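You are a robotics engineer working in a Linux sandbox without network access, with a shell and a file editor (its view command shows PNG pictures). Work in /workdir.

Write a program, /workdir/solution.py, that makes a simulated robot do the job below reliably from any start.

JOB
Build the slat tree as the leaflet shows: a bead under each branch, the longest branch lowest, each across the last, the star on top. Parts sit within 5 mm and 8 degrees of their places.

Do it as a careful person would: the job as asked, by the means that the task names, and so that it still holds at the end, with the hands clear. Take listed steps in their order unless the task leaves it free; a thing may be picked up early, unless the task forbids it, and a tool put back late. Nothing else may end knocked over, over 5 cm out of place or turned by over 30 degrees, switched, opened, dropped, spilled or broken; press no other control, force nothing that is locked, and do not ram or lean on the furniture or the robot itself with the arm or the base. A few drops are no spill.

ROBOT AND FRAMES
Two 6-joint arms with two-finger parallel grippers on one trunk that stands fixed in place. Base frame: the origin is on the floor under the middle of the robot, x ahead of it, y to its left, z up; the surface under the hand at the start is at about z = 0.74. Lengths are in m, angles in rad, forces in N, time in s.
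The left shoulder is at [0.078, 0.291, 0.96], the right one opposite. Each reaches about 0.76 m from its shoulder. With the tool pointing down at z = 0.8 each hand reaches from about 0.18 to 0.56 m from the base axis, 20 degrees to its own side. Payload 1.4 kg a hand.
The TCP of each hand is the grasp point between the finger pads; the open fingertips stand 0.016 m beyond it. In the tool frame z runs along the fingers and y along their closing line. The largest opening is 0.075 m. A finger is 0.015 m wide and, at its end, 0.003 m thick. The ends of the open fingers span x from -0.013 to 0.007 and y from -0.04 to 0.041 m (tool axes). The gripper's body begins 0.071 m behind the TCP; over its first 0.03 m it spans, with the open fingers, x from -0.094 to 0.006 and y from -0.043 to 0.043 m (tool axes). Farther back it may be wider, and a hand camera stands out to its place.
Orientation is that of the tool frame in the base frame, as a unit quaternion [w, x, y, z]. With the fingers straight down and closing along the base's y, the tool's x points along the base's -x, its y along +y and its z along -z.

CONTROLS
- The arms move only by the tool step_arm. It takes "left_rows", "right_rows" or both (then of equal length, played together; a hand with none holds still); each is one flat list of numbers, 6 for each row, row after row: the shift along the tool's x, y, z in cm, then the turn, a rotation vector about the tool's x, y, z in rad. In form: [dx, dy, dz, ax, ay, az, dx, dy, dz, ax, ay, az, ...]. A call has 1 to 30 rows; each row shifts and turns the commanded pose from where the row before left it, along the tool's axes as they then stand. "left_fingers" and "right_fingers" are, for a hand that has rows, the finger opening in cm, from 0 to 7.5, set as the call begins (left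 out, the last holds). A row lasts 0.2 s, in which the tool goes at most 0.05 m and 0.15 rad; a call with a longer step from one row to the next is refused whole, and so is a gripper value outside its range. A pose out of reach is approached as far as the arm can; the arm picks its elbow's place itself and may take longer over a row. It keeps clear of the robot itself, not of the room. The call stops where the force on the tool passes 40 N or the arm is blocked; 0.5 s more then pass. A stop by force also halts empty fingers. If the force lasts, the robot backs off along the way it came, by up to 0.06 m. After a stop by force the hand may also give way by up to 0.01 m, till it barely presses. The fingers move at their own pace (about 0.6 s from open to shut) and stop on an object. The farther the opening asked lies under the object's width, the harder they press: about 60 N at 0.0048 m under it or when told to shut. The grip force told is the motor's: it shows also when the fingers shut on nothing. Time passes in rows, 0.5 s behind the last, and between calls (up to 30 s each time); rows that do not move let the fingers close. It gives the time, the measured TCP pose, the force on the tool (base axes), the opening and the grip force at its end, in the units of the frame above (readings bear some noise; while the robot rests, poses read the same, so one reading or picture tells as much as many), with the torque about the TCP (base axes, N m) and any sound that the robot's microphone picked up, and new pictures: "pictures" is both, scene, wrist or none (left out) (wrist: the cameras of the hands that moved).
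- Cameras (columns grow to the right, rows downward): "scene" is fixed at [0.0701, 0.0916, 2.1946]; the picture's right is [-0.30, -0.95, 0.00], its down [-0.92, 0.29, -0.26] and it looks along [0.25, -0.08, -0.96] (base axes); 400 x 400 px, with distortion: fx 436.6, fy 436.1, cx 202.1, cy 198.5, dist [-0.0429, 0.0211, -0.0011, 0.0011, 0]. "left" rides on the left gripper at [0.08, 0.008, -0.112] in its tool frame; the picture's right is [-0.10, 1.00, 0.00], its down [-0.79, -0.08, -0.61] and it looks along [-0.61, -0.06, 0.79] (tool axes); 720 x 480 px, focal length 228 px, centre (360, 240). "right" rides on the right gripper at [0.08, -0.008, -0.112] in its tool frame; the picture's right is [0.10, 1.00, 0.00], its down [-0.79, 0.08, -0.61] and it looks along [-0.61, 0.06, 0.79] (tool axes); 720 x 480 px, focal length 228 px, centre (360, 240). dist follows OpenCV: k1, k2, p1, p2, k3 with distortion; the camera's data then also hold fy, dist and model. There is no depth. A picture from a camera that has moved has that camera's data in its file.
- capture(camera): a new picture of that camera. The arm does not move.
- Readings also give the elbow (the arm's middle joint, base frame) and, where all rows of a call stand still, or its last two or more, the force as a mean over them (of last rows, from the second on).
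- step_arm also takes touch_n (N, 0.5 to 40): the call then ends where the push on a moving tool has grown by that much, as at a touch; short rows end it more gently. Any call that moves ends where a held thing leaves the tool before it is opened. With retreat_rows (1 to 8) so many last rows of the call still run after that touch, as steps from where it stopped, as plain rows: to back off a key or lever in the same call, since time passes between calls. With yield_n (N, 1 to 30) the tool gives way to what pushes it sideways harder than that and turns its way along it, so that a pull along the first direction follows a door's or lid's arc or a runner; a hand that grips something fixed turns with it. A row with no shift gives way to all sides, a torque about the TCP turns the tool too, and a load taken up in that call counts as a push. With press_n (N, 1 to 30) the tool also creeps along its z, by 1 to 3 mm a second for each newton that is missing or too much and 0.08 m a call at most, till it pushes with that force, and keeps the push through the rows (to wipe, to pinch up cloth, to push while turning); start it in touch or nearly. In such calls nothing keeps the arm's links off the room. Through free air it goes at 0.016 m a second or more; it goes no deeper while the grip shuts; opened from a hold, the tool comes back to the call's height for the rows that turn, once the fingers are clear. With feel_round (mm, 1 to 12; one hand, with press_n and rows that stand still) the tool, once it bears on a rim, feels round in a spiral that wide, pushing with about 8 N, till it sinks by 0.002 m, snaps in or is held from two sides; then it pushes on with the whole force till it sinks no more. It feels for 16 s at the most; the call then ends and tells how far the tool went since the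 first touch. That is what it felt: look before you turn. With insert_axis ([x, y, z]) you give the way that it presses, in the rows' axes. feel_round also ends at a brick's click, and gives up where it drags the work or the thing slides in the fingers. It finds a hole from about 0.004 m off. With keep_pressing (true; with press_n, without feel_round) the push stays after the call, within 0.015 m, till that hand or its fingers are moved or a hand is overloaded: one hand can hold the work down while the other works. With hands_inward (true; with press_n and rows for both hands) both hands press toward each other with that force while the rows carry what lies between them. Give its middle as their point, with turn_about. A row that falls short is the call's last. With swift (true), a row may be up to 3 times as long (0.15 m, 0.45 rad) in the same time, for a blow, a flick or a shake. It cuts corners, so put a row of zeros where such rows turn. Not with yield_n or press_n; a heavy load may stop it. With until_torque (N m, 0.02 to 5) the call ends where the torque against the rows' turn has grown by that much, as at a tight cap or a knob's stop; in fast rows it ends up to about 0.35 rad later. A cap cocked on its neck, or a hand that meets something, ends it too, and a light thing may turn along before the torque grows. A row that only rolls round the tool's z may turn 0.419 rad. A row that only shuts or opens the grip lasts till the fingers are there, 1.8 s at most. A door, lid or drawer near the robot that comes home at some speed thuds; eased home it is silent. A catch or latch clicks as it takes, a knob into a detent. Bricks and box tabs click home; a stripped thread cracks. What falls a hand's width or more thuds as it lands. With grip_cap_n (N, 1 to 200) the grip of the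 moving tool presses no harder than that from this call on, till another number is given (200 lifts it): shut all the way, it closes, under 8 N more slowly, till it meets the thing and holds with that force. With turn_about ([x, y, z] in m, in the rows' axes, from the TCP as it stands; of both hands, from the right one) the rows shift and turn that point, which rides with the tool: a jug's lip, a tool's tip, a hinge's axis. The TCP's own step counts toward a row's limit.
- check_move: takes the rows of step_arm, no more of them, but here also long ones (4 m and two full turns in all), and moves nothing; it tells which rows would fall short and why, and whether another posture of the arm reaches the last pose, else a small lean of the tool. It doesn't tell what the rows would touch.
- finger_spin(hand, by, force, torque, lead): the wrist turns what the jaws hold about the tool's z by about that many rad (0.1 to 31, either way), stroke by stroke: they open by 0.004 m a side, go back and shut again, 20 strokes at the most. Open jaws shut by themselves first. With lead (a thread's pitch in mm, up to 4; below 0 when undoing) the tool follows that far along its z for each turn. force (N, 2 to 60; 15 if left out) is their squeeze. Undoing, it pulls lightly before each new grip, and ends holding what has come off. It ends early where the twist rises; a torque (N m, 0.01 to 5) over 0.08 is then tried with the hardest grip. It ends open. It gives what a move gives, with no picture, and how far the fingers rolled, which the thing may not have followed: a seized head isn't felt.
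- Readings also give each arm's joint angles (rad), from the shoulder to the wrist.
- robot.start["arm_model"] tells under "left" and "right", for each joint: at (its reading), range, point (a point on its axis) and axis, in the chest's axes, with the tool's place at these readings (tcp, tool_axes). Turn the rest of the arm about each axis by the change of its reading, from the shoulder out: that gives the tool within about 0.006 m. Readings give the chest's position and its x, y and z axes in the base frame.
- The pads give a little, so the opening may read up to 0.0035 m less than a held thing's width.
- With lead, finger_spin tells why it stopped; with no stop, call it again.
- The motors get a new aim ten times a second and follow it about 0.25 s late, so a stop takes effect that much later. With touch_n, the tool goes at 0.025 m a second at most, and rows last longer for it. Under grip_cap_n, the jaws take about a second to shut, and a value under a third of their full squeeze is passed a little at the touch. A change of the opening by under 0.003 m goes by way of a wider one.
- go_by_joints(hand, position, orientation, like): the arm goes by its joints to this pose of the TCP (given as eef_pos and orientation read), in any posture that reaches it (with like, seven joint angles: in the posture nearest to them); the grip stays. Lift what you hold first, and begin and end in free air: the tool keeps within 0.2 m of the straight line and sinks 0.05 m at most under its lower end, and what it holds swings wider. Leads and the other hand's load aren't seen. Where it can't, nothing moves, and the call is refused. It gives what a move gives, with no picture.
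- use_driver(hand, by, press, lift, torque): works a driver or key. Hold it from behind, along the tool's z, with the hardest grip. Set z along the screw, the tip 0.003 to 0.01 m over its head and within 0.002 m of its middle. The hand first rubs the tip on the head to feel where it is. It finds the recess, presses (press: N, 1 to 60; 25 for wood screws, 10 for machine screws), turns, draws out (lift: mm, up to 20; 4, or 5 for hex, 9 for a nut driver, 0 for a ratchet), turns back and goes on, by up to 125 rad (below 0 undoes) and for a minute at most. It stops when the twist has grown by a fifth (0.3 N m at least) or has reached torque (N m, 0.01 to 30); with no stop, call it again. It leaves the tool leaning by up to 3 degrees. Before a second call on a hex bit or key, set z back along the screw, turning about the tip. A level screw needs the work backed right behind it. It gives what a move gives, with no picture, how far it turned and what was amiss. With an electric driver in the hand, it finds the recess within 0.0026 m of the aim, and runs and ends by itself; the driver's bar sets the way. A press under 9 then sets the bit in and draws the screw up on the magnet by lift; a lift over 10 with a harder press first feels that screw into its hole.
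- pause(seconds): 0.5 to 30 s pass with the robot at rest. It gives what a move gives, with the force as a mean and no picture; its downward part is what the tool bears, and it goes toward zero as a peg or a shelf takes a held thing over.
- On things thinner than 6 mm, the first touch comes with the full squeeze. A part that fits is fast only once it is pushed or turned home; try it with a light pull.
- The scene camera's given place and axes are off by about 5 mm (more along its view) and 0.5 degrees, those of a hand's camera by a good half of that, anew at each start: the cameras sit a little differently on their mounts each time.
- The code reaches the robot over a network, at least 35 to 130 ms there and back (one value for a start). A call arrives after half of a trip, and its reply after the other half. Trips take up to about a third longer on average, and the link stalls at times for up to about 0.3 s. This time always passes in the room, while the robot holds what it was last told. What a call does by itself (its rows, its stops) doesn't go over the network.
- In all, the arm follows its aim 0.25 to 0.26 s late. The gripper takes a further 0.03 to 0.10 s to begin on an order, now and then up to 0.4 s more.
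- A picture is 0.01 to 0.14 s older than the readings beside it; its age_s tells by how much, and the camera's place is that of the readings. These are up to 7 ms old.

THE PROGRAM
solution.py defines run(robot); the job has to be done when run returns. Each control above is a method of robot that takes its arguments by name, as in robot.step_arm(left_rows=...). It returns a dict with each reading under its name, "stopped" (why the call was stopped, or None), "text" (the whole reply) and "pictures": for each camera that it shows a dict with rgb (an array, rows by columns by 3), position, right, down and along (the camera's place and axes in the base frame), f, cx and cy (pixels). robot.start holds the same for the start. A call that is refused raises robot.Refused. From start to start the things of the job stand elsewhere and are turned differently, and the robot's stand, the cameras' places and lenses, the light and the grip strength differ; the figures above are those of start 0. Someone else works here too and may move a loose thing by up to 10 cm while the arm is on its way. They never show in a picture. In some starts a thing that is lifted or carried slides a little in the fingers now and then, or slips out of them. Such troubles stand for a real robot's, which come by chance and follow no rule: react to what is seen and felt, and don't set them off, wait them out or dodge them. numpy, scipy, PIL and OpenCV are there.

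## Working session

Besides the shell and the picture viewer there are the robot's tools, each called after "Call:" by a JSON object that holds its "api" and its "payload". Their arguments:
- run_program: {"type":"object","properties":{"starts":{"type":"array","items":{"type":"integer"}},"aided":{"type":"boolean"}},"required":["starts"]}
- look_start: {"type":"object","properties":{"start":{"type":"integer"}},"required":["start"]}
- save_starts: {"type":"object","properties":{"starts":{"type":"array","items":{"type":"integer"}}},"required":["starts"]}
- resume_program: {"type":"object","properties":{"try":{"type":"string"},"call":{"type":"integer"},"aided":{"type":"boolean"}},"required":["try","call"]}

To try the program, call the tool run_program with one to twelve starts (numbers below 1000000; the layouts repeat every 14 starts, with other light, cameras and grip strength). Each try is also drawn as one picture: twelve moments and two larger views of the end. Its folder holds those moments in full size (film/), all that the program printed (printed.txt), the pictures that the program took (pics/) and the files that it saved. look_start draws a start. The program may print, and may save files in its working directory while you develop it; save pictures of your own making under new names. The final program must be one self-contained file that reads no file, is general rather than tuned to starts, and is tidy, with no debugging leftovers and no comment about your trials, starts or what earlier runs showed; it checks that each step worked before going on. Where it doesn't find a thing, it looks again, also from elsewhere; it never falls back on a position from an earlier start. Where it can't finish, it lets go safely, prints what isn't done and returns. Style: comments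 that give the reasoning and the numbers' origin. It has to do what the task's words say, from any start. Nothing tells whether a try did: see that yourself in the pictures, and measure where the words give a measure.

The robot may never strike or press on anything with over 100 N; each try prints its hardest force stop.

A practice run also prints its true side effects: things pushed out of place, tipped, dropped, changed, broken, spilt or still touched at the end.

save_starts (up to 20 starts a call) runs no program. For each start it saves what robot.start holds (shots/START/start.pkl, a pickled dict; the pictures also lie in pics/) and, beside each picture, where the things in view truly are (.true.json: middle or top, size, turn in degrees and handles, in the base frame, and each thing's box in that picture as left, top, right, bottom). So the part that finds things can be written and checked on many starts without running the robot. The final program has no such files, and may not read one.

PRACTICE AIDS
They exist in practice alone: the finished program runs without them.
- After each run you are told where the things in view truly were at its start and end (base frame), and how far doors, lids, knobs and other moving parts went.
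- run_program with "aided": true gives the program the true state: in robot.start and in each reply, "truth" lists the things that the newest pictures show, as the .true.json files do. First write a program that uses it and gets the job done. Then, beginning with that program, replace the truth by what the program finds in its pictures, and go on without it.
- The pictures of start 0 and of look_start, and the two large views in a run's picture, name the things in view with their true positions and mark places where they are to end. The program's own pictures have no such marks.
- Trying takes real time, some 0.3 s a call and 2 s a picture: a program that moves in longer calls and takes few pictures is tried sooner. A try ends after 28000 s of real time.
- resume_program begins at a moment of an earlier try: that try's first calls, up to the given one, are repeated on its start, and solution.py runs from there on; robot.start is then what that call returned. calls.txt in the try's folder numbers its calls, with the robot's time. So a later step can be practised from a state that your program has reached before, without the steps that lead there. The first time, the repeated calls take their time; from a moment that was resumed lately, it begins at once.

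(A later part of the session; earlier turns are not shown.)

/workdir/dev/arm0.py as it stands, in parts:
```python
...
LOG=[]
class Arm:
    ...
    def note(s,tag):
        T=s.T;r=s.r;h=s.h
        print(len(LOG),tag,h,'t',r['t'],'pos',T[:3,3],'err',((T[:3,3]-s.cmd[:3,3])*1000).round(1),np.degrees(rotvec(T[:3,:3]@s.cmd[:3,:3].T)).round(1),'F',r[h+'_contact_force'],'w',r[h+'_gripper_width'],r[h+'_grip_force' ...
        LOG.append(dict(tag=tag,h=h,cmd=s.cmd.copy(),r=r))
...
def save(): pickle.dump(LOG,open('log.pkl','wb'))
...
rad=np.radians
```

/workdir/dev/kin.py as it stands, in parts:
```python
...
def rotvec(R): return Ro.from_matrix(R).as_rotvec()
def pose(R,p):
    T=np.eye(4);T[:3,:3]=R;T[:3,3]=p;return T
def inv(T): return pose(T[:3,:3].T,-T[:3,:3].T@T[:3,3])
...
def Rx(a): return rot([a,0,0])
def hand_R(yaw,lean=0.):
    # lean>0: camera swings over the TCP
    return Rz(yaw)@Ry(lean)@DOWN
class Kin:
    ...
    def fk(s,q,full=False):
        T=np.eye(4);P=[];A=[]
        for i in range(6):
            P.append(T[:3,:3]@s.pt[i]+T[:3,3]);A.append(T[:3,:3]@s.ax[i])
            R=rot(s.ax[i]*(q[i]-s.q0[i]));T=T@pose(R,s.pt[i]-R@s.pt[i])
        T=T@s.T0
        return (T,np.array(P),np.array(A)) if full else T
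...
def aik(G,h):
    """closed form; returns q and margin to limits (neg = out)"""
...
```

```bash
cd /workdir; cut -c1-220 runs/002_start0/printed.txt | head -90; ls runs/002_start0 runs/002_start0/pics runs/002_start0/film; head -5 runs/002_start0/calls.txt | cut -c1-300
```

```text
[{'name': 'log slice stand', 'centre': [0.518, 0.029, 0.758], 'size': [0.124, 0.124, 0.036], 'yaw': -176.0, 'tilt': 0, 'foot_top_z': [0.74, 0.776]}, {'name': 'square tree trunk', 'centre': [0.435, -0.256, 0.749], 'size':
0 leaflet left t 3.5 pos [0.6177 0.1722 1.0172] err [-2.3  2.2 -2.8] [-0.1  1.2  0.4] F [-7.3, 1.0, 0.3] w 0.0749 0.1 None
t: 3.5
left_eef_pos: [0.6177, 0.1722, 1.0172]
left_orientation: [0.596, 0.1, 0.793, -0.079]
left_contact_force: [-7.3, 1.0, 0.3]
left_mean force: [-5.95, 0.77, -0.09]
left_moment: [-0.05, 0.11, 0.09]
left_gripper_width: 0.0749
left_grip_force: 0.1
left_joint angles: [0.215, 0.367, 0.0, 1.77, -0.284, 1.531, -0.005]
left_elbow: [0.1726, 0.2801, 1.205]
right_eef_pos: [0.2804, -0.4255, 0.9956]
right_orientation: [-0.006, 0.005, 1.0, -0.002]
right_contact_force: [-0.1, 0.1, 0.2]
right_mean force: [0.05, -0.76, -0.4]
right_moment: [0.01, 0.0, 0.0]
right_gripper_width: 0.0751
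right_grip_force: 0.1
right_joint angles: [-0.44, 0.089, 0.0, 1.672, 1.391, 1.58, -0.429]
right_elbow: [0.0996, -0.3176, 1.2235]
left joints allow a turn about the tool's z of: [1.92, -2.094]
chest position: [0.0002, -0.0, 0.9599]
chest axes: [[1.0, 0.0, 0.0], [0.0, 1.0, 0.0], [0.0, 0.0, 1.0]]
1 still left t 4.3 pos [0.6184 0.172  1.0177] err [-1.6  2.  -2.3] [-0.1  0.8  0.4] F [-6.3, 1.2, 1.2] w 0.0749 0.1 None
2 still left t 5.0 pos [0.6184 0.172  1.0177] err [-1.6  2.  -2.3] [-0.1  0.8  0.4] F [-5.7, 1.5, 0.4] w 0.0749 0.0 None
3 still left t 5.8 pos [0.6185 0.172  1.0178] err [-1.5  2.  -2.2] [-0.1  0.8  0.4] F [-5.7, -0.1, 0.8] w 0.0749 0.0 None
4 leaflet left t 8.0 pos [0.6214 0.1691 0.952 ] err [ 1.4 -0.9  2. ] [-0.5 -0.5 -0.1] F [-13.0, 2.9, -4.0] w 0.0749 0.2 None
5 leaflet left t 9.8 pos [0.6786 0.1019 0.9216] err [-1.4  1.9  1.6] [ 0.  -0.5  0.8] F [-4.7, 1.5, 1.2] w 0.0749 0.1 None
6 leaflet left t 11.4 pos [0.6749 0.0509 0.9633] err [-5.1  0.9 -6.7] [ 0.5  0.9 -0.5] F [9.8, -4.3, 0.3] w 0.0749 0.1 None
7 branch left t 14.0 pos [0.5182 0.1417 0.8478] err [-0.8 -2.3 -2.2] [-0.  -0.  -0.8] F [3.7, -1.8, -2.6] w 0.0749 0.1 None
8 branch left t 15.4 pos [0.5172 0.141  0.7922] err [-1.8 -3.   2.2] [ 0.2  0.4 -0.7] F [-2.5, 1.6, 3.3] w 0.0749 0.0 None
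9 branch left t 17.1 pos [0.5822 0.1431 0.802 ] err [ 2.2 -0.9  2. ] [ 0.  -0.9  0.7] F [-13.1, 2.7, 0.7] w 0.0749 0.0 None
10 stand left t 19.1 pos [0.498  0.1011 0.8767] err [-2.   1.1 -3.3] [0.7 0.6 0.9] F [7.5, -4.0, 0.1] w 0.0268 0.1 None
11 stand left t 21.1 pos [ 0.5614 -0.003   0.8325] err [ 1.4 -3.   2.5] [-0.3 -0.6 -0.5] F [-7.7, 4.8, 1.1] w 0.01 0.1 None
12 up left t 23.7 pos [0.4539 0.1496 0.9482] err [ 3.9 -0.4 -1.8] [ 0.2 -0.1  0.7] F [6.2, -2.4, 0.7] w 0.0 44.3 None
13 fine0 1 left t 24.5 pos [0.4535 0.1496 0.948 ] err [ 2.5 -0.4 -2. ] [ 0.1 -0.1  0.5] F [-0.9, -0.2, -4.0] w 0.0 44.4 None
14 fine0 1 left t 25.3 pos [0.4545 0.1498 0.9494] err [ 2.5 -0.2 -0.6] [ 0.1 -0.1  0.5] F [-4.2, 0.3, -3.0] w 0.0 44.4 None
15 fine0 1 left t 26.1 pos [0.4549 0.1499 0.9497] err [ 1.9 -0.1 -0.3] [-0.1 -0.2  0.5] F [-5.4, 0.8, -2.7] w 0.0 44.3 None
16 fine0 1 left t 26.8 pos [0.4562 0.1503 0.9496] err [ 2.2  0.3 -0.4] [-0.1 -0.2  0.5] F [-7.0, 1.7, -2.3] w 0.0 43.5 None
17 fine0 1 left t 27.8 pos [0.4568 0.1504 0.9507] err [1.8 0.4 0.7] [-0.  -0.3  0.6] F [-6.7, 2.4, -2.8] w 0.0 44.5 None
18 fine0 1 left t 28.6 pos [0.4578 0.1494 0.9506] err [ 1.8 -0.6  0.6] [ 0.  -0.3  0.5] F [-7.1, 2.0, -2.5] w 0.0 44.0 None
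19 fine0 -1 left t 29.4 pos [0.4575 0.149  0.9507] err [ 2.5 -1.   0.7] [ 0.  -0.3  0.5] F [-2.8, 0.2, -1.5] w 0.0 44.2 None
20 fine0 -1 left t 30.1 pos [0.4573 0.1492 0.9506] err [ 3.3 -0.8  0.6] [ 0.  -0.3  0.5] F [3.5, -1.6, 1.4] w 0.0 44.7 None
21 fine0 -1 left t 30.9 pos [0.4555 0.1492 0.9486] err [ 2.5 -0.8 -1.4] [ 0.1 -0.   0.4] F [5.8, -1.1, 0.1] w 0.0 44.3 None
22 fine0 -1 left t 31.7 pos [0.4535 0.1502 0.9473] err [ 1.5  0.2 -2.7] [0.2 0.3 0.4] F [7.4, -3.9, 1.3] w 0.0 44.2 None
23 fine0 -1 left t 32.4 pos [0.4532 0.1495 0.9479] err [ 2.2 -0.5 -2.1] [0.1 0.2 0.3] F [6.3, -1.3, -0.3] w 0.0 44.3 None
24 fine0 -1 left t 33.2 pos [0.4525 0.1493 0.9488] err [ 2.5 -0.7 -1.2] [0.2 0.1 0.3] F [6.7, -2.1, 1.7] w 0.0 44.6 None
25 fine0 -1 left t 34.0 pos [0.4506 0.1495 0.949 ] err [ 1.6 -0.5 -1. ] [0.2 0.1 0.3] F [7.6, -1.9, 1.1] w 0.0 44.5 None
26 fine0 -1 left t 34.8 pos [0.4497 0.1505 0.9487] err [ 1.7  0.5 -1.3] [0.1 0.2 0.3] F [7.1, -2.8, 1.8] w 0.0 44.7 None
27 fine0 -1 left t 35.5 pos [0.4494 0.1501 0.9486] err [ 2.4  0.1 -1.4] [0.1 0.2 0.1] F [6.7, -2.7, 1.7] w 0.0 44.5 None
28 fine0 -1 left t 36.3 pos [0.4472 0.1505 0.9484] err [ 1.2  0.5 -1.6] [0.3 0.4 0.2] F [6.6, -2.0, 1.3] w 0.0 44.5 None
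29 fine1 1 left t 37.1 pos [0.4458 0.1521 0.9475] err [-0.2  1.1 -2.5] [0.3 0.7 0.3] F [7.2, -2.8, 0.5] w 0.0 44.4 None
30 fine1 1 left t 37.9 pos [0.4461 0.1526 0.9475] err [ 0.1  0.6 -2.5] [0.3 0.6 0.4] F [1.8, -0.7, -1.1] w 0.0 44.6 None
31 fine1 1 left t 38.6 pos [0.4463 0.153  0.9473] err [ 0.3  0.  -2.7] [0.3 0.6 0.5] F [1.0, -0.9, -1.9] w 0.0 44.2 None
32 fine1 1 left t 39.4 pos [0.4457 0.155  0.9469] err [-0.3  1.  -3.1] [0.4 0.7 0.6] F [6.7, -2.4, 1.4] w 0.0 44.2 None
33 fine1 1 left t 40.2 pos [0.4463 0.1565 0.9468] err [ 0.3  1.5 -3.2] [0.3 0.6 0.7] F [4.4, -1.7, -0.5] w 0.0 43.8 None
34 fine1 1 left t 41.0 pos [0.4459 0.1569 0.9474] err [-0.1  0.9 -2.6] [0.4 0.6 0.6] F [5.8, -2.3, 1.0] w 0.0 44.3 None
35 fine1 -1 left t 41.7 pos [0.446  0.1563 0.9475] err [ 0.   1.3 -2.5] [0.4 0.6 0.6] F [-3.0, 0.8, -2.5] w 0.0 44.1 None
36 fine1 -1 left t 42.5 pos [0.4464 0.1555 0.9482] err [ 0.4  1.5 -1.8] [0.3 0.4 0.3] F [-3.5, 2.0, -2.3] w 0.0 43.8 None
37 fine1 -1 left t 43.3 pos [0.446  0.1543 0.9482] err [ 0.   1.3 -1.8] [0.3 0.4 0.2] F [-0.7, 0.8, -1.2] w 0.0 44.4 None
38 fine1 -1 left t 44.0 pos [0.4459 0.1532 0.9487] err [-0.1  1.2 -1.3] [0.2 0.4 0. ] F [-2.3, 1.0, -2.4] w 0.0 44.1 None
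39 fine1 -1 left t 44.8 pos [0.4453 0.1518 0.9486] err [-0.7  0.8 -1.4] [ 0.3  0.4 -0.1] F [-2.5, 1.6, -2.7] w 0.0 43.7 None
40 fine1 -1 left t 45.6 pos [0.4453 0.1517 0.9487] err [-0.7  1.7 -1.3] [ 0.3  0.4 -0.1] F [-2.5, 1.6, -1.7] w 0.0 44.3 None
41 fine1 -1 left t 46.4 pos [0.4457 0.1501 0.9495] err [-0.3  1.1 -0.5] [ 0.2  0.2 -0.3] F [-6.0, 3.5, -1.8] w 0.0 44.3 None
42 fine1 -1 left t 47.1 pos [0.4454 0.1484 0.9495] err [-0.6  0.4 -0.5] [ 0.2  0.3 -0.5] F [-4.7, 2.7, -1.5] w 0.0 44.6 None
43 fine1 -1 left t 47.9 pos [0.4454 0.1483 0.9495] err [-0.6  1.3 -0.5] [ 0.2  0.3 -0.5] F [-4.4, 2.3, -1.0] w 0.0 44.5 None
44 fine1 -1 left t 48.7 pos [0.4445 0.1464 0.9486] err [-1.5  0.4 -1.4] [ 0.1  0.4 -0.5] F [-6.0, 2.6, -1.5] w 0.0 43.6 None
45 fine2 1 left t 49.5 pos [0.445  0.1459 0.9494] err [-1.  -0.1 -1.6] [ 0.1  0.3 -0.5] F [-6.2, 3.9, -1.7] w 0.0 44.5 None
46 fine2 1 left t 50.2 pos [0.4452 0.1457 0.9499] err [-0.8 -0.3 -2.1] [ 0.   0.2 -0.4] F [-4.8, 1.6, -1.9] w 0.0 44.1 None
47 fine2 1 left t 51.0 pos [0.4467 0.145  0.9517] err [ 0.7 -1.  -1.3] [-0.1  0.  -0.4] F [-4.9, 2.3, -3.3] w 0.0 44.6 None
48 fine2 1 left t 51.8 pos [0.4465 0.1447 0.9521] err [ 0.5 -1.3 -1.9] [-0.2 -0.1 -0.4] F [0.8, 0.8, -2.1] w 0.0 43.8 None
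49 fine2 1 left t 52.5 pos [0.447  0.1448 0.953 ] err [ 1.  -1.2 -2. ] [-0.2 -0.1 -0.4] F [-2.8, 1.6, -2.6] w 0.0 44.7 None
50 fine2 1 left t 53.5 pos [0.4466 0.1455 0.9538] err [ 0.6 -0.5 -2.2] [-0.1  0.  -0.4] F [-1.8, 1.1, -3.2] w 0.0 44.0 None
51 fine2 -1 left t 54.3 pos [0.4469 0.1457 0.9549] err [ 0.9 -0.3 -0.1] [-0.1  0.  -0.4] F [-2.4, 0.8, -3.4] w 0.0 44.1 None
52 fine2 -1 left t 55.1 pos [0.4469 0.1459 0.9546] err [ 0.9 -0.1  0.6] [-0.1 -0.  -0.3] F [1.7, -0.6, 1.0] w 0.0 44.2 None
53 fine2 -1 left t 55.9 pos [0.4459 0.1456 0.9534] err [-0.1 -0.4  0.4] [ 0.   0.2 -0.4] F [2.3, -1.5, 2.3] w 0.0 44.4 None
54 fine2 -1 left t 56.6 pos [0.4458 0.1456 0.9532] err [-0.2 -0.4  1.2] [ 0.   0.2 -0.4] F [3.3, 0.8, 1.7] w 0.0 44.8 None
55 fine2 -1 left t 57.4 pos [0.4453 0.1453 0.9528] err [-0.7 -0.7  1.8] [ 0.1  0.3 -0.4] F [-0.9, 0.4, 1.1] w 0.0 44.4 None
56 fine2 -1 left t 58.2 pos [0.4444 0.1456 0.9503] err [-1.6 -0.4  0.3] [ 0.1  0.5 -0.4] F [-0.8, 0.5, 2.3] w 0.0 44.8 None
57 fine2 -1 left t 59.0 pos [0.4439 0.1465 0.9484] err [-2.1  0.5 -0.6] [ 0.1  0.6 -0.3] F [1.6, -0.8, 1.9] w 0.0 44.6 None
58 fine2 -1 left t 59.7 pos [0.4443 0.1458 0.9482] err [-1.7 -0.2  0.2] [ 0.1  0.5 -0.4] F [0.6, 0.3, 2.0] w 0.0 44.0 None
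59 fine2 -1 left t 60.5 pos [0.445  0.1463 0.9478] err [-1.   0.3  0.8] [ 0.1  0.4 -0.3] F [-0.7, -0.3, 2.4] w 0.0 44.2 None
60 fine2 -1 left t 61.3 pos [0.444  0.1469 0.9453] err [-2.   0.9 -0.7] [ 0.1  0.6 -0.3] F [-0.1, -0.2, 3.5] w 0.0 44.1 None
61 star right t 64.7 pos [ 0.4471 -0.1498  0.8798] err [-2.9  0.2 -0.2] [-0.   0.7  0.7] F [0.7, 0.0, 2.4] w 0.0751 0.0 None
62 star right t 66.2 pos [ 0.439  -0.1304  0.8116] err [-1.  -0.4  1.6] [0.  0.6 0.5] F [0.9, -1.6, 3.4] w 0.0751 0.1 None
63 trunk right t 68.2 pos [ 0.4032 -0.2526  0.81  ] err [3.2 3.4 0. ] [ 0.1 -0.3  0.7] F [4.6, 0.0, -2.4] w 0.0751 0.1 None
64 trunk right t 70.7 pos [ 0.6037 -0.2558  0.814 ] err [3.7 0.2 4. ] [-0.2 -0.8 -0.6] F [-13.8, -0.4, -0.1] w 0.0751 0.1 None
65 show right t 73.5 pos [ 0.4513 -0.1015  0.9193] err [ 1.3 -1.5 -0.7] [0.3 0.1 0.6] F [6.7, 4.5, 0.5] w 0.0751 0.0 None
66 see other left t 76.5 pos [0.384  0.029  1.0793] err [ 4.  -1.  -0.7] [ 0.2 -0.1  0.6] F [-7.4, 0.1, -4.8] w 0.075 0.1 None
runs/002_start0:
calls.txt
film
film.png
log.pkl
pics
printed.txt
solution.py

runs/002_start0/film:
00_0s.png
01_3s.png
02_15s.png
03_21s.png
04_27s.png
05_38s.png
06_43s.png
07_54s.png
08_60s.png
09_66s.png
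10_80s.png
11_80s.png

runs/002_start0/pics:
000_left.json
000_left.png
000_right.json
000_right.png
000_scene.json
000_scene.png
001_left.json
001_left.png
001_scene.json
001_scene.png
005_left.json
005_left.png
006_left.json
006_left.png
008_left.json
008_left.png
009_left.json
009_left.png
010_left.json
010_left.png
012_left.json
012_left.png
013_left.json
013_left.png
014_left.json
014_left.png
016_left.json
016_left.png
072_right.json
072_right.png
073_right.json
073_right.png
075_right.json
075_right.png
076_right.json
076_right.png
077_right.json
077_right.png
079_left.json
079_left.png
081_left.json
081_left.png
081_scene.json
081_scene.png
1 3.5 s step_arm
2 4.3 s step_arm
3 5.0 s step_arm
4 5.8 s step_arm
5 8.0 s step_arm
```

View /workdir/runs/002_start0/film.png

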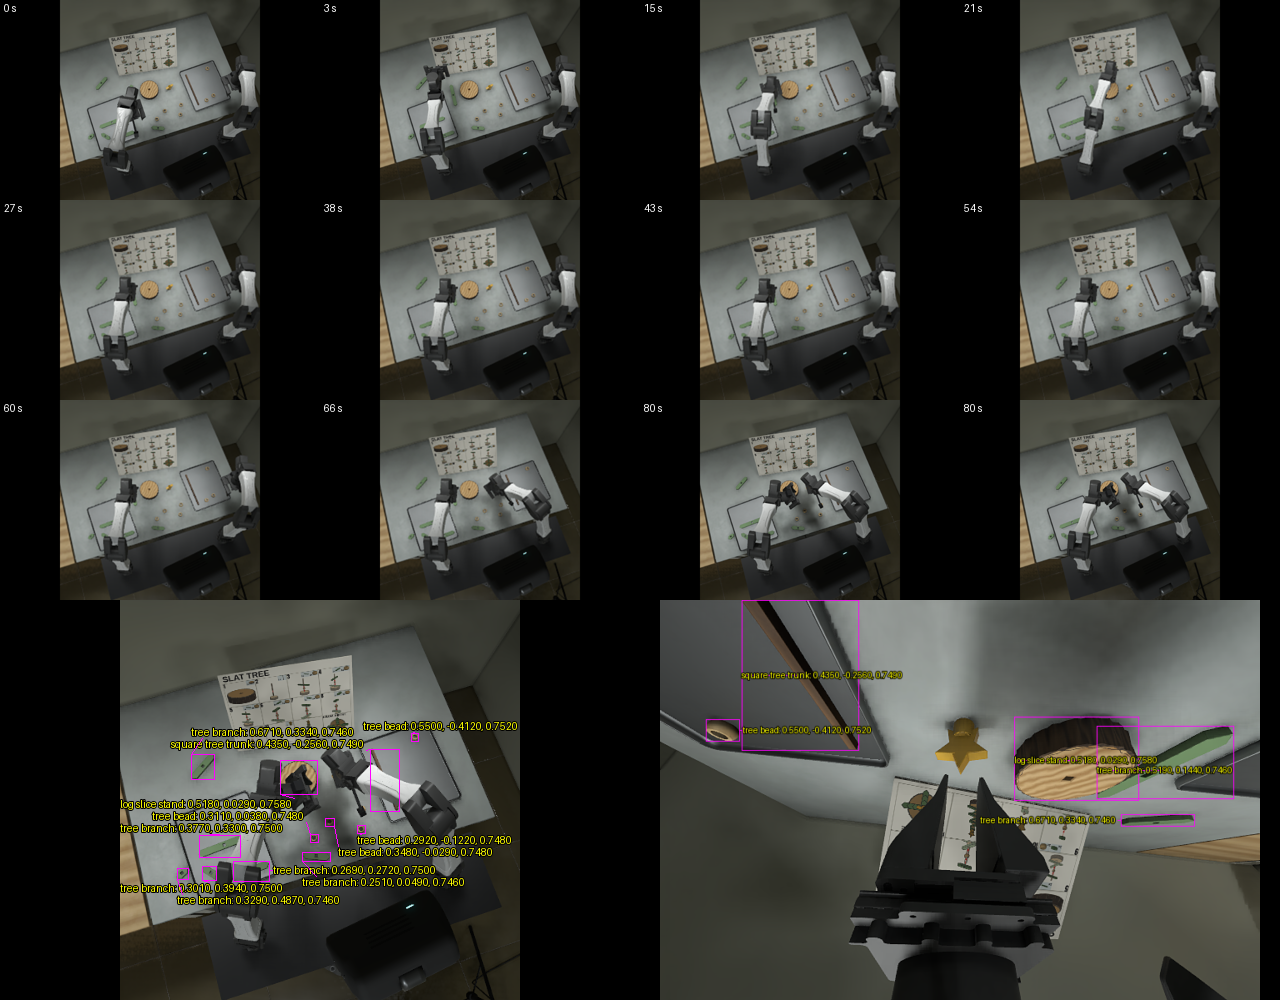

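```bash
cd /workdir; cat > mm.py <<'E'
import sys,cv2,numpy as np
# usage: mm.py out cols scale crop(x0,y0,x1,y1|-) files...   (rotates wrist pictures by 180)
out,cols,sc,crop=sys.argv[1],int(sys.argv[2]),float(sys.argv[3]),sys.argv[4]
ims=[]
for f in sys.argv[5:]:
    im=cv2.imread(f)
    if im.shape[1]==720: im=im[::-1,::-1]
    if crop!='-':
        x0,y0,x1,y1=map(int,crop.split(','));im=im[y0:y1,x0:x1]
    im=cv2.resize(im,None,fx=sc,fy=sc,interpolation=cv2.INTER_CUBIC if sc>1 else cv2.INTER_AREA)
    cv2.putText(im,f.split('/')[-1],(3,12),0,0.45,(0,255,255),1)
    ims.append(im)
H=max(i.shape[0] for i in ims);W=max(i.shape[1] for i in ims)
ims=[cv2.copyMakeBorder(i,0,H-i.shape[0],0,W-i.shape[1],0) for i in ims]
while len(ims)%cols: ims.append(ims[0]*0)
cv2.imwrite(out,np.vstack([np.hstack(ims[i:i+cols]) for i in range(0,len(ims),cols)]))
E
P=runs/002_start0/pics; python3 mm.py v1.png 2 1.2 - $P/001_left.png $P/005_left.png $P/006_left.png $P/008_left.png $P/010_left.png $P/012_left.png;  python3 mm.py v2.png 2 1.2 - $P/013_left.png $P/014_left.png $P/073_right.png $P/075_right.png $P/079_left.png $P/081_left.png
```

```text
(no output)
```

View /workdir/v1.png

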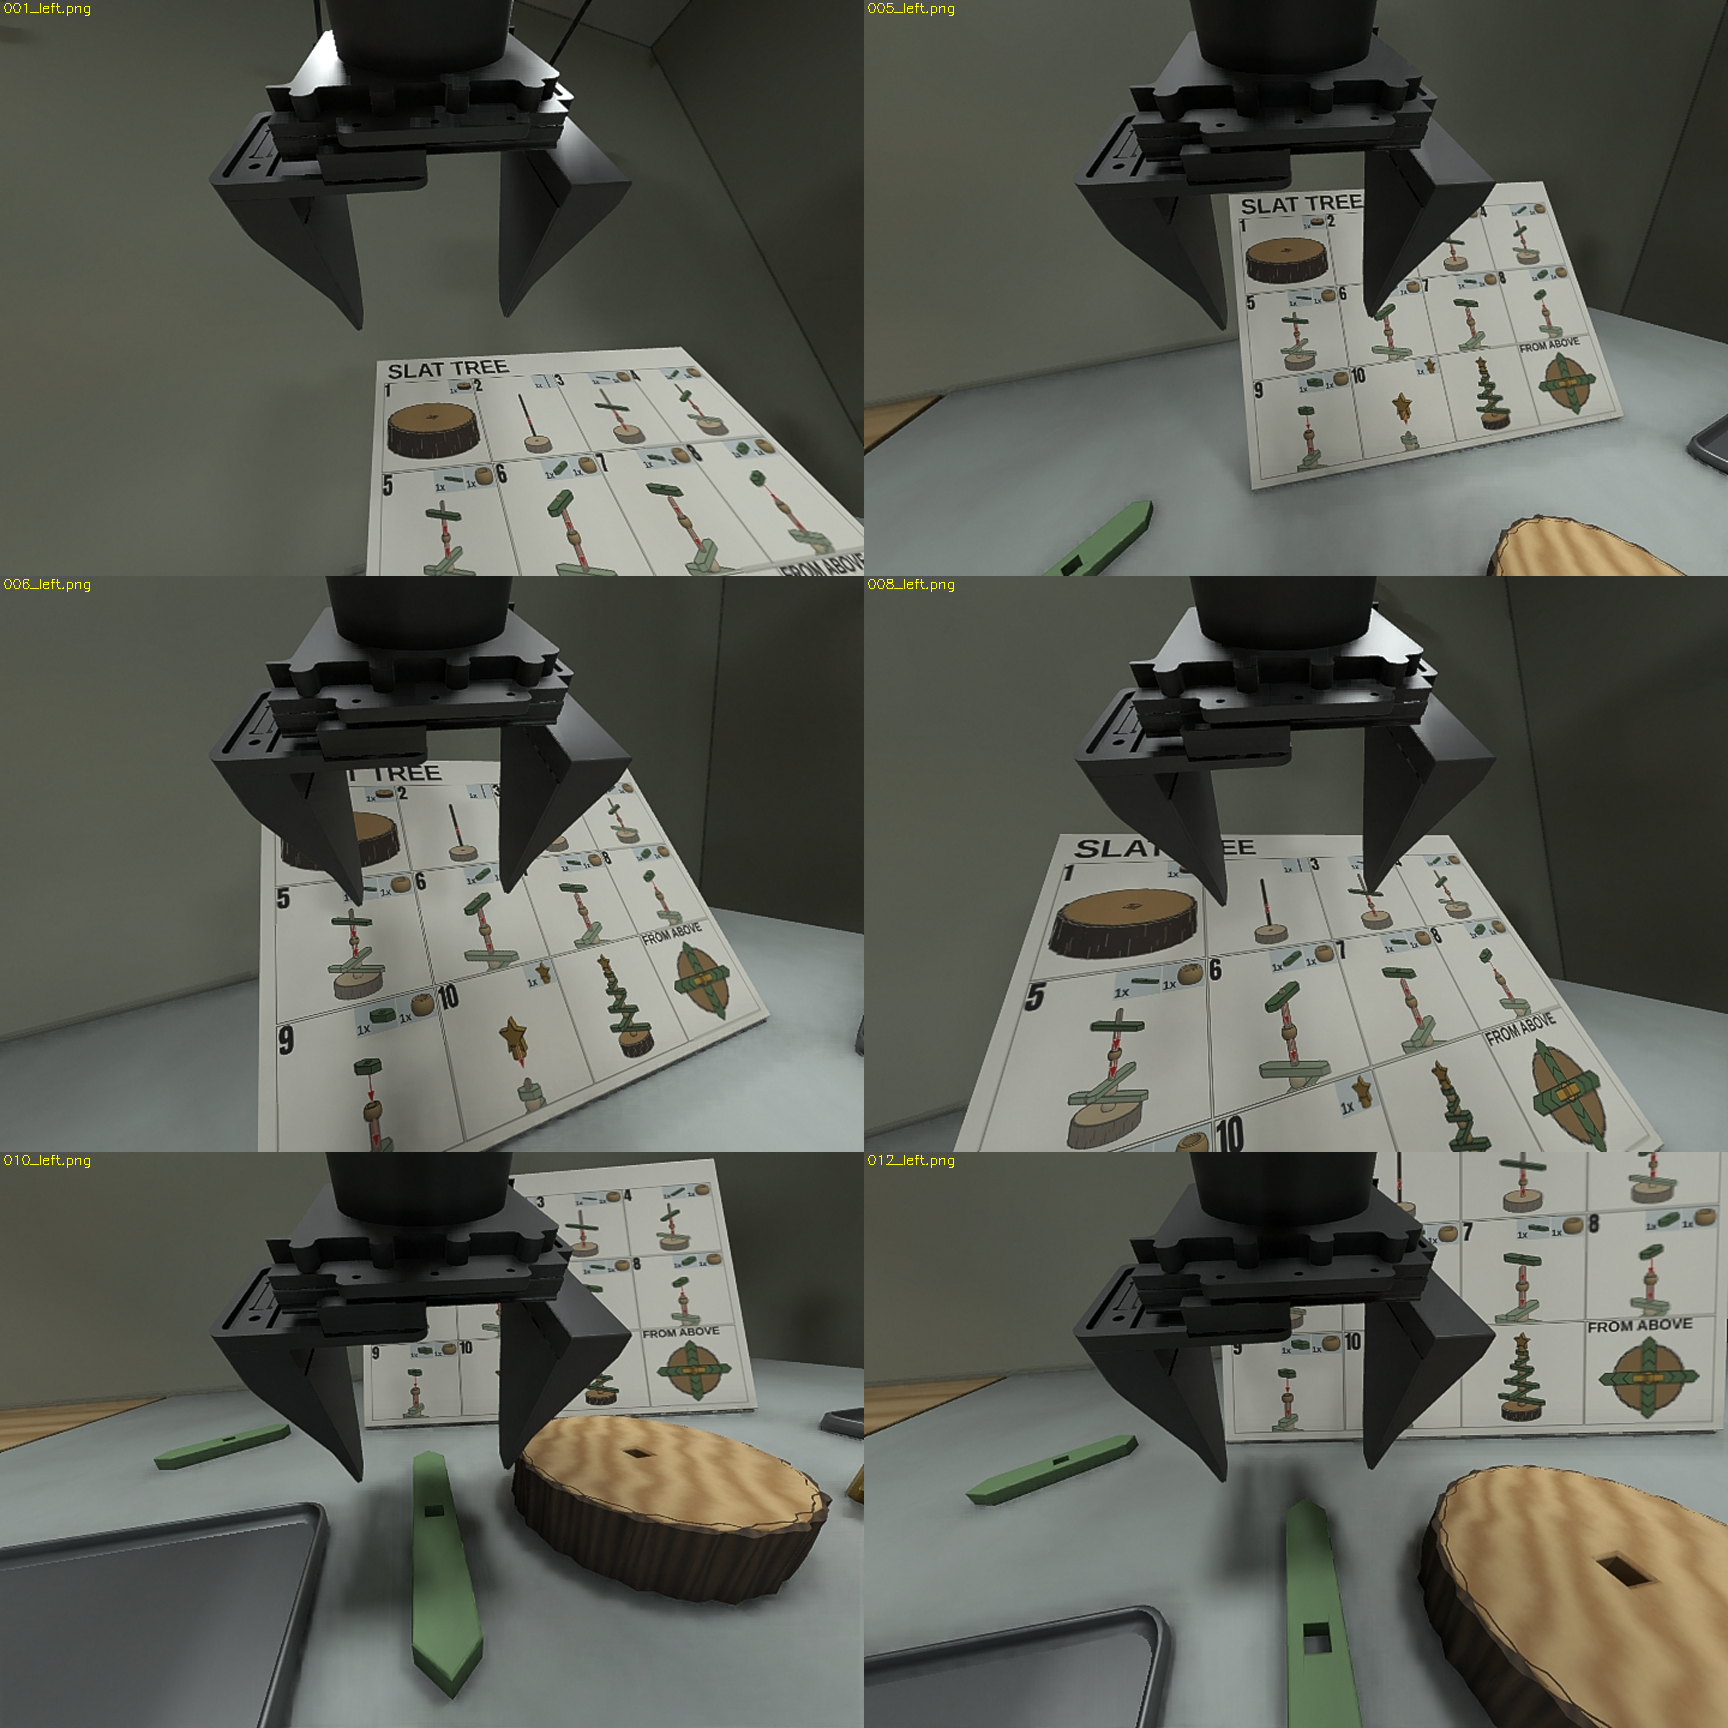

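View /workdir/v2.png

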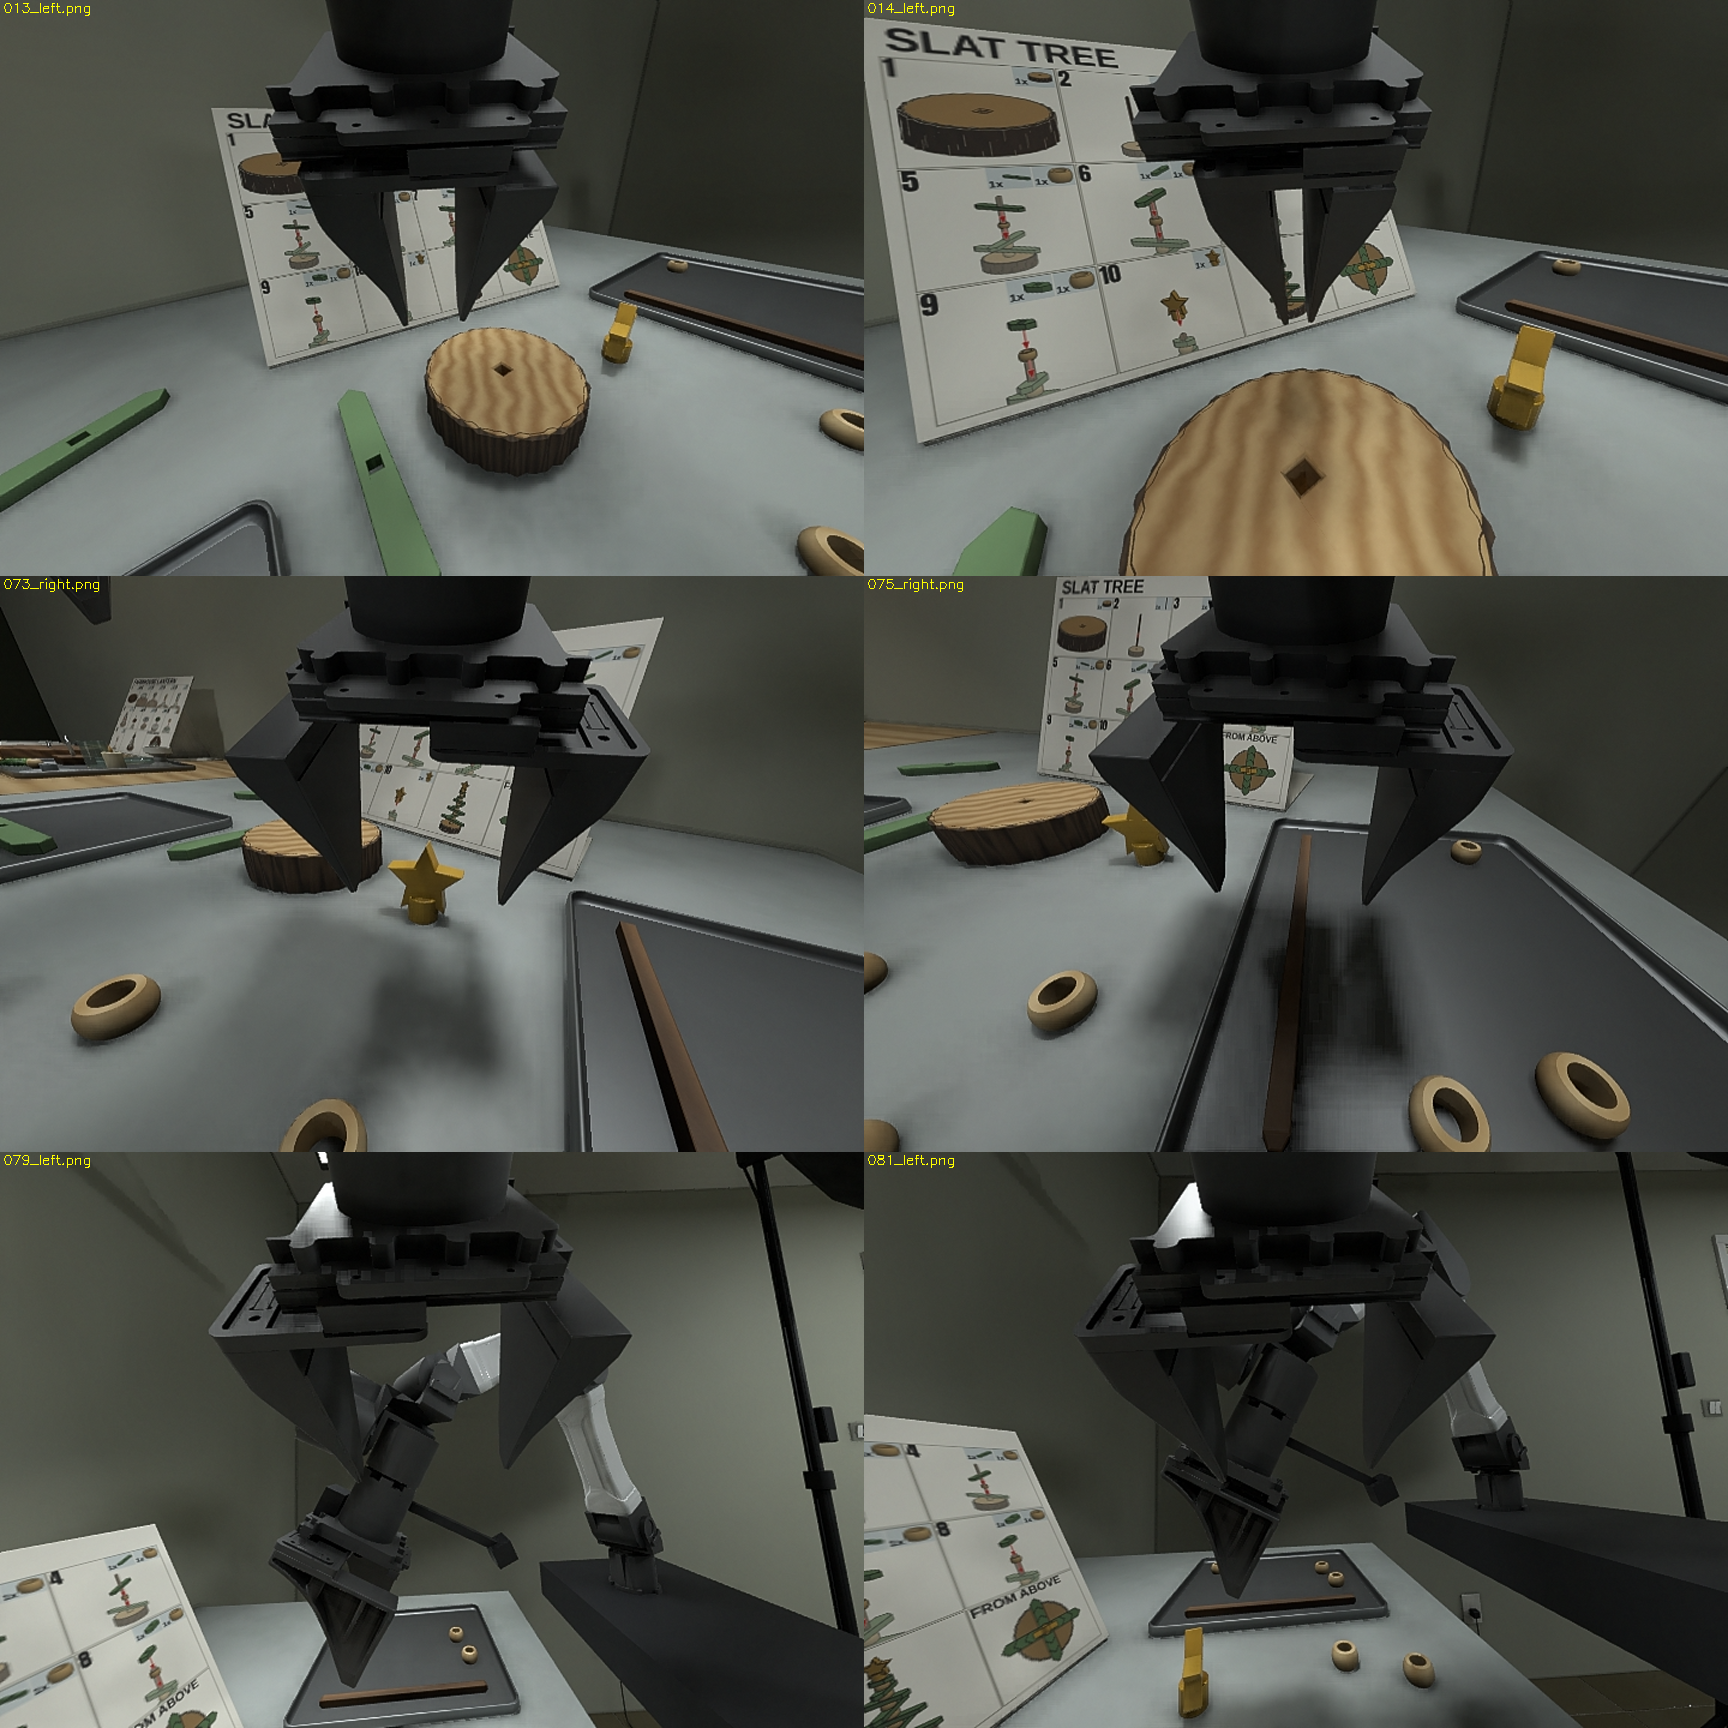

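```bash
cd /workdir/dev && cat > e2.py <<'E'
def both(robot,arms,Q,grip,**kw):
    paths=[]
    q0=[aik(a.cmd,a.h)[0] for a in arms]
    n=1
    while True:
        paths=[[a.k.fk(p+(q-p)*i/n) for i in range(1,n+1)] for a,p,q in zip(arms,q0,Q)]
        ok=True
        for a,P in zip(arms,paths):
            for A,B in zip([a.cmd]+P,P):
                D=inv(A)@B
                if np.linalg.norm(D[:3,3])>0.045 or np.linalg.norm(rotvec(D[:3,:3]))>0.14: ok=False
        if ok:break
        n+=1
    args={}
    for a,P in zip(arms,paths):
        rows=[]
        for T in P+[P[-1]]*2:
            D=inv(a.cmd)@T; rows+=list(D[:3,3]*100)+list(rotvec(D[:3,:3])); a.cmd=T
        args[a.h+'_rows']=[float(x) for x in rows];args[a.h+'_fingers']=grip*100
    r=robot.step_arm(**args,**kw)
    for a in arms:a.r=r;a.note('')
def run(robot):
    arms=[Arm(robot,'left'),Arm(robot,'right')]
    LOG.append(dict(tag='start',r=robot.start))
    rng=np.random.default_rng(int(robot.start['left_eef_pos'][0]*1e4))
    try:
        for i in range(22):
            Q=[]
            for a,sg in zip(arms,(1,-1)):
                while True:
                    p=[rng.uniform(.28,.52),sg*rng.uniform(.12,.5),rng.uniform(.87,1.03)]
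                    G=pose(hand_R(sg*rad(rng.uniform(-100,60)),rad(rng.uniform(-48,10)))@Rx(rng.normal()*0.1),p)
                    q,m=aik(G,a.h)
                    if m<0.1: continue
                    q0=aik(a.cmd,a.h)[0];ok=True
                    for u in np.linspace(0.1,1,10):
                        T=a.k.fk(q0+(q-q0)*u)
                        pts=np.array([[0,0,0.016],[0.08,0,-0.112],[-0.094,0,-0.071],[-0.044,0,-0.17]])@T[:3,:3].T+T[:3,3]
                        if pts[:,2].min()<0.85 or (pts[:,1]*sg).min()<0.08 or pts[:,0].min()<0.17: ok=False
                    if ok and abs(q-q0).max()<2.2:break
                Q.append(q)
            both(robot,arms,Q,[0.075,0.045,0.024,0.004][i%4],pictures='wrist')
    finally: save()
E
cat kin.py arm0.py e2.py > ../solution.py
```

```text
(no output)
```

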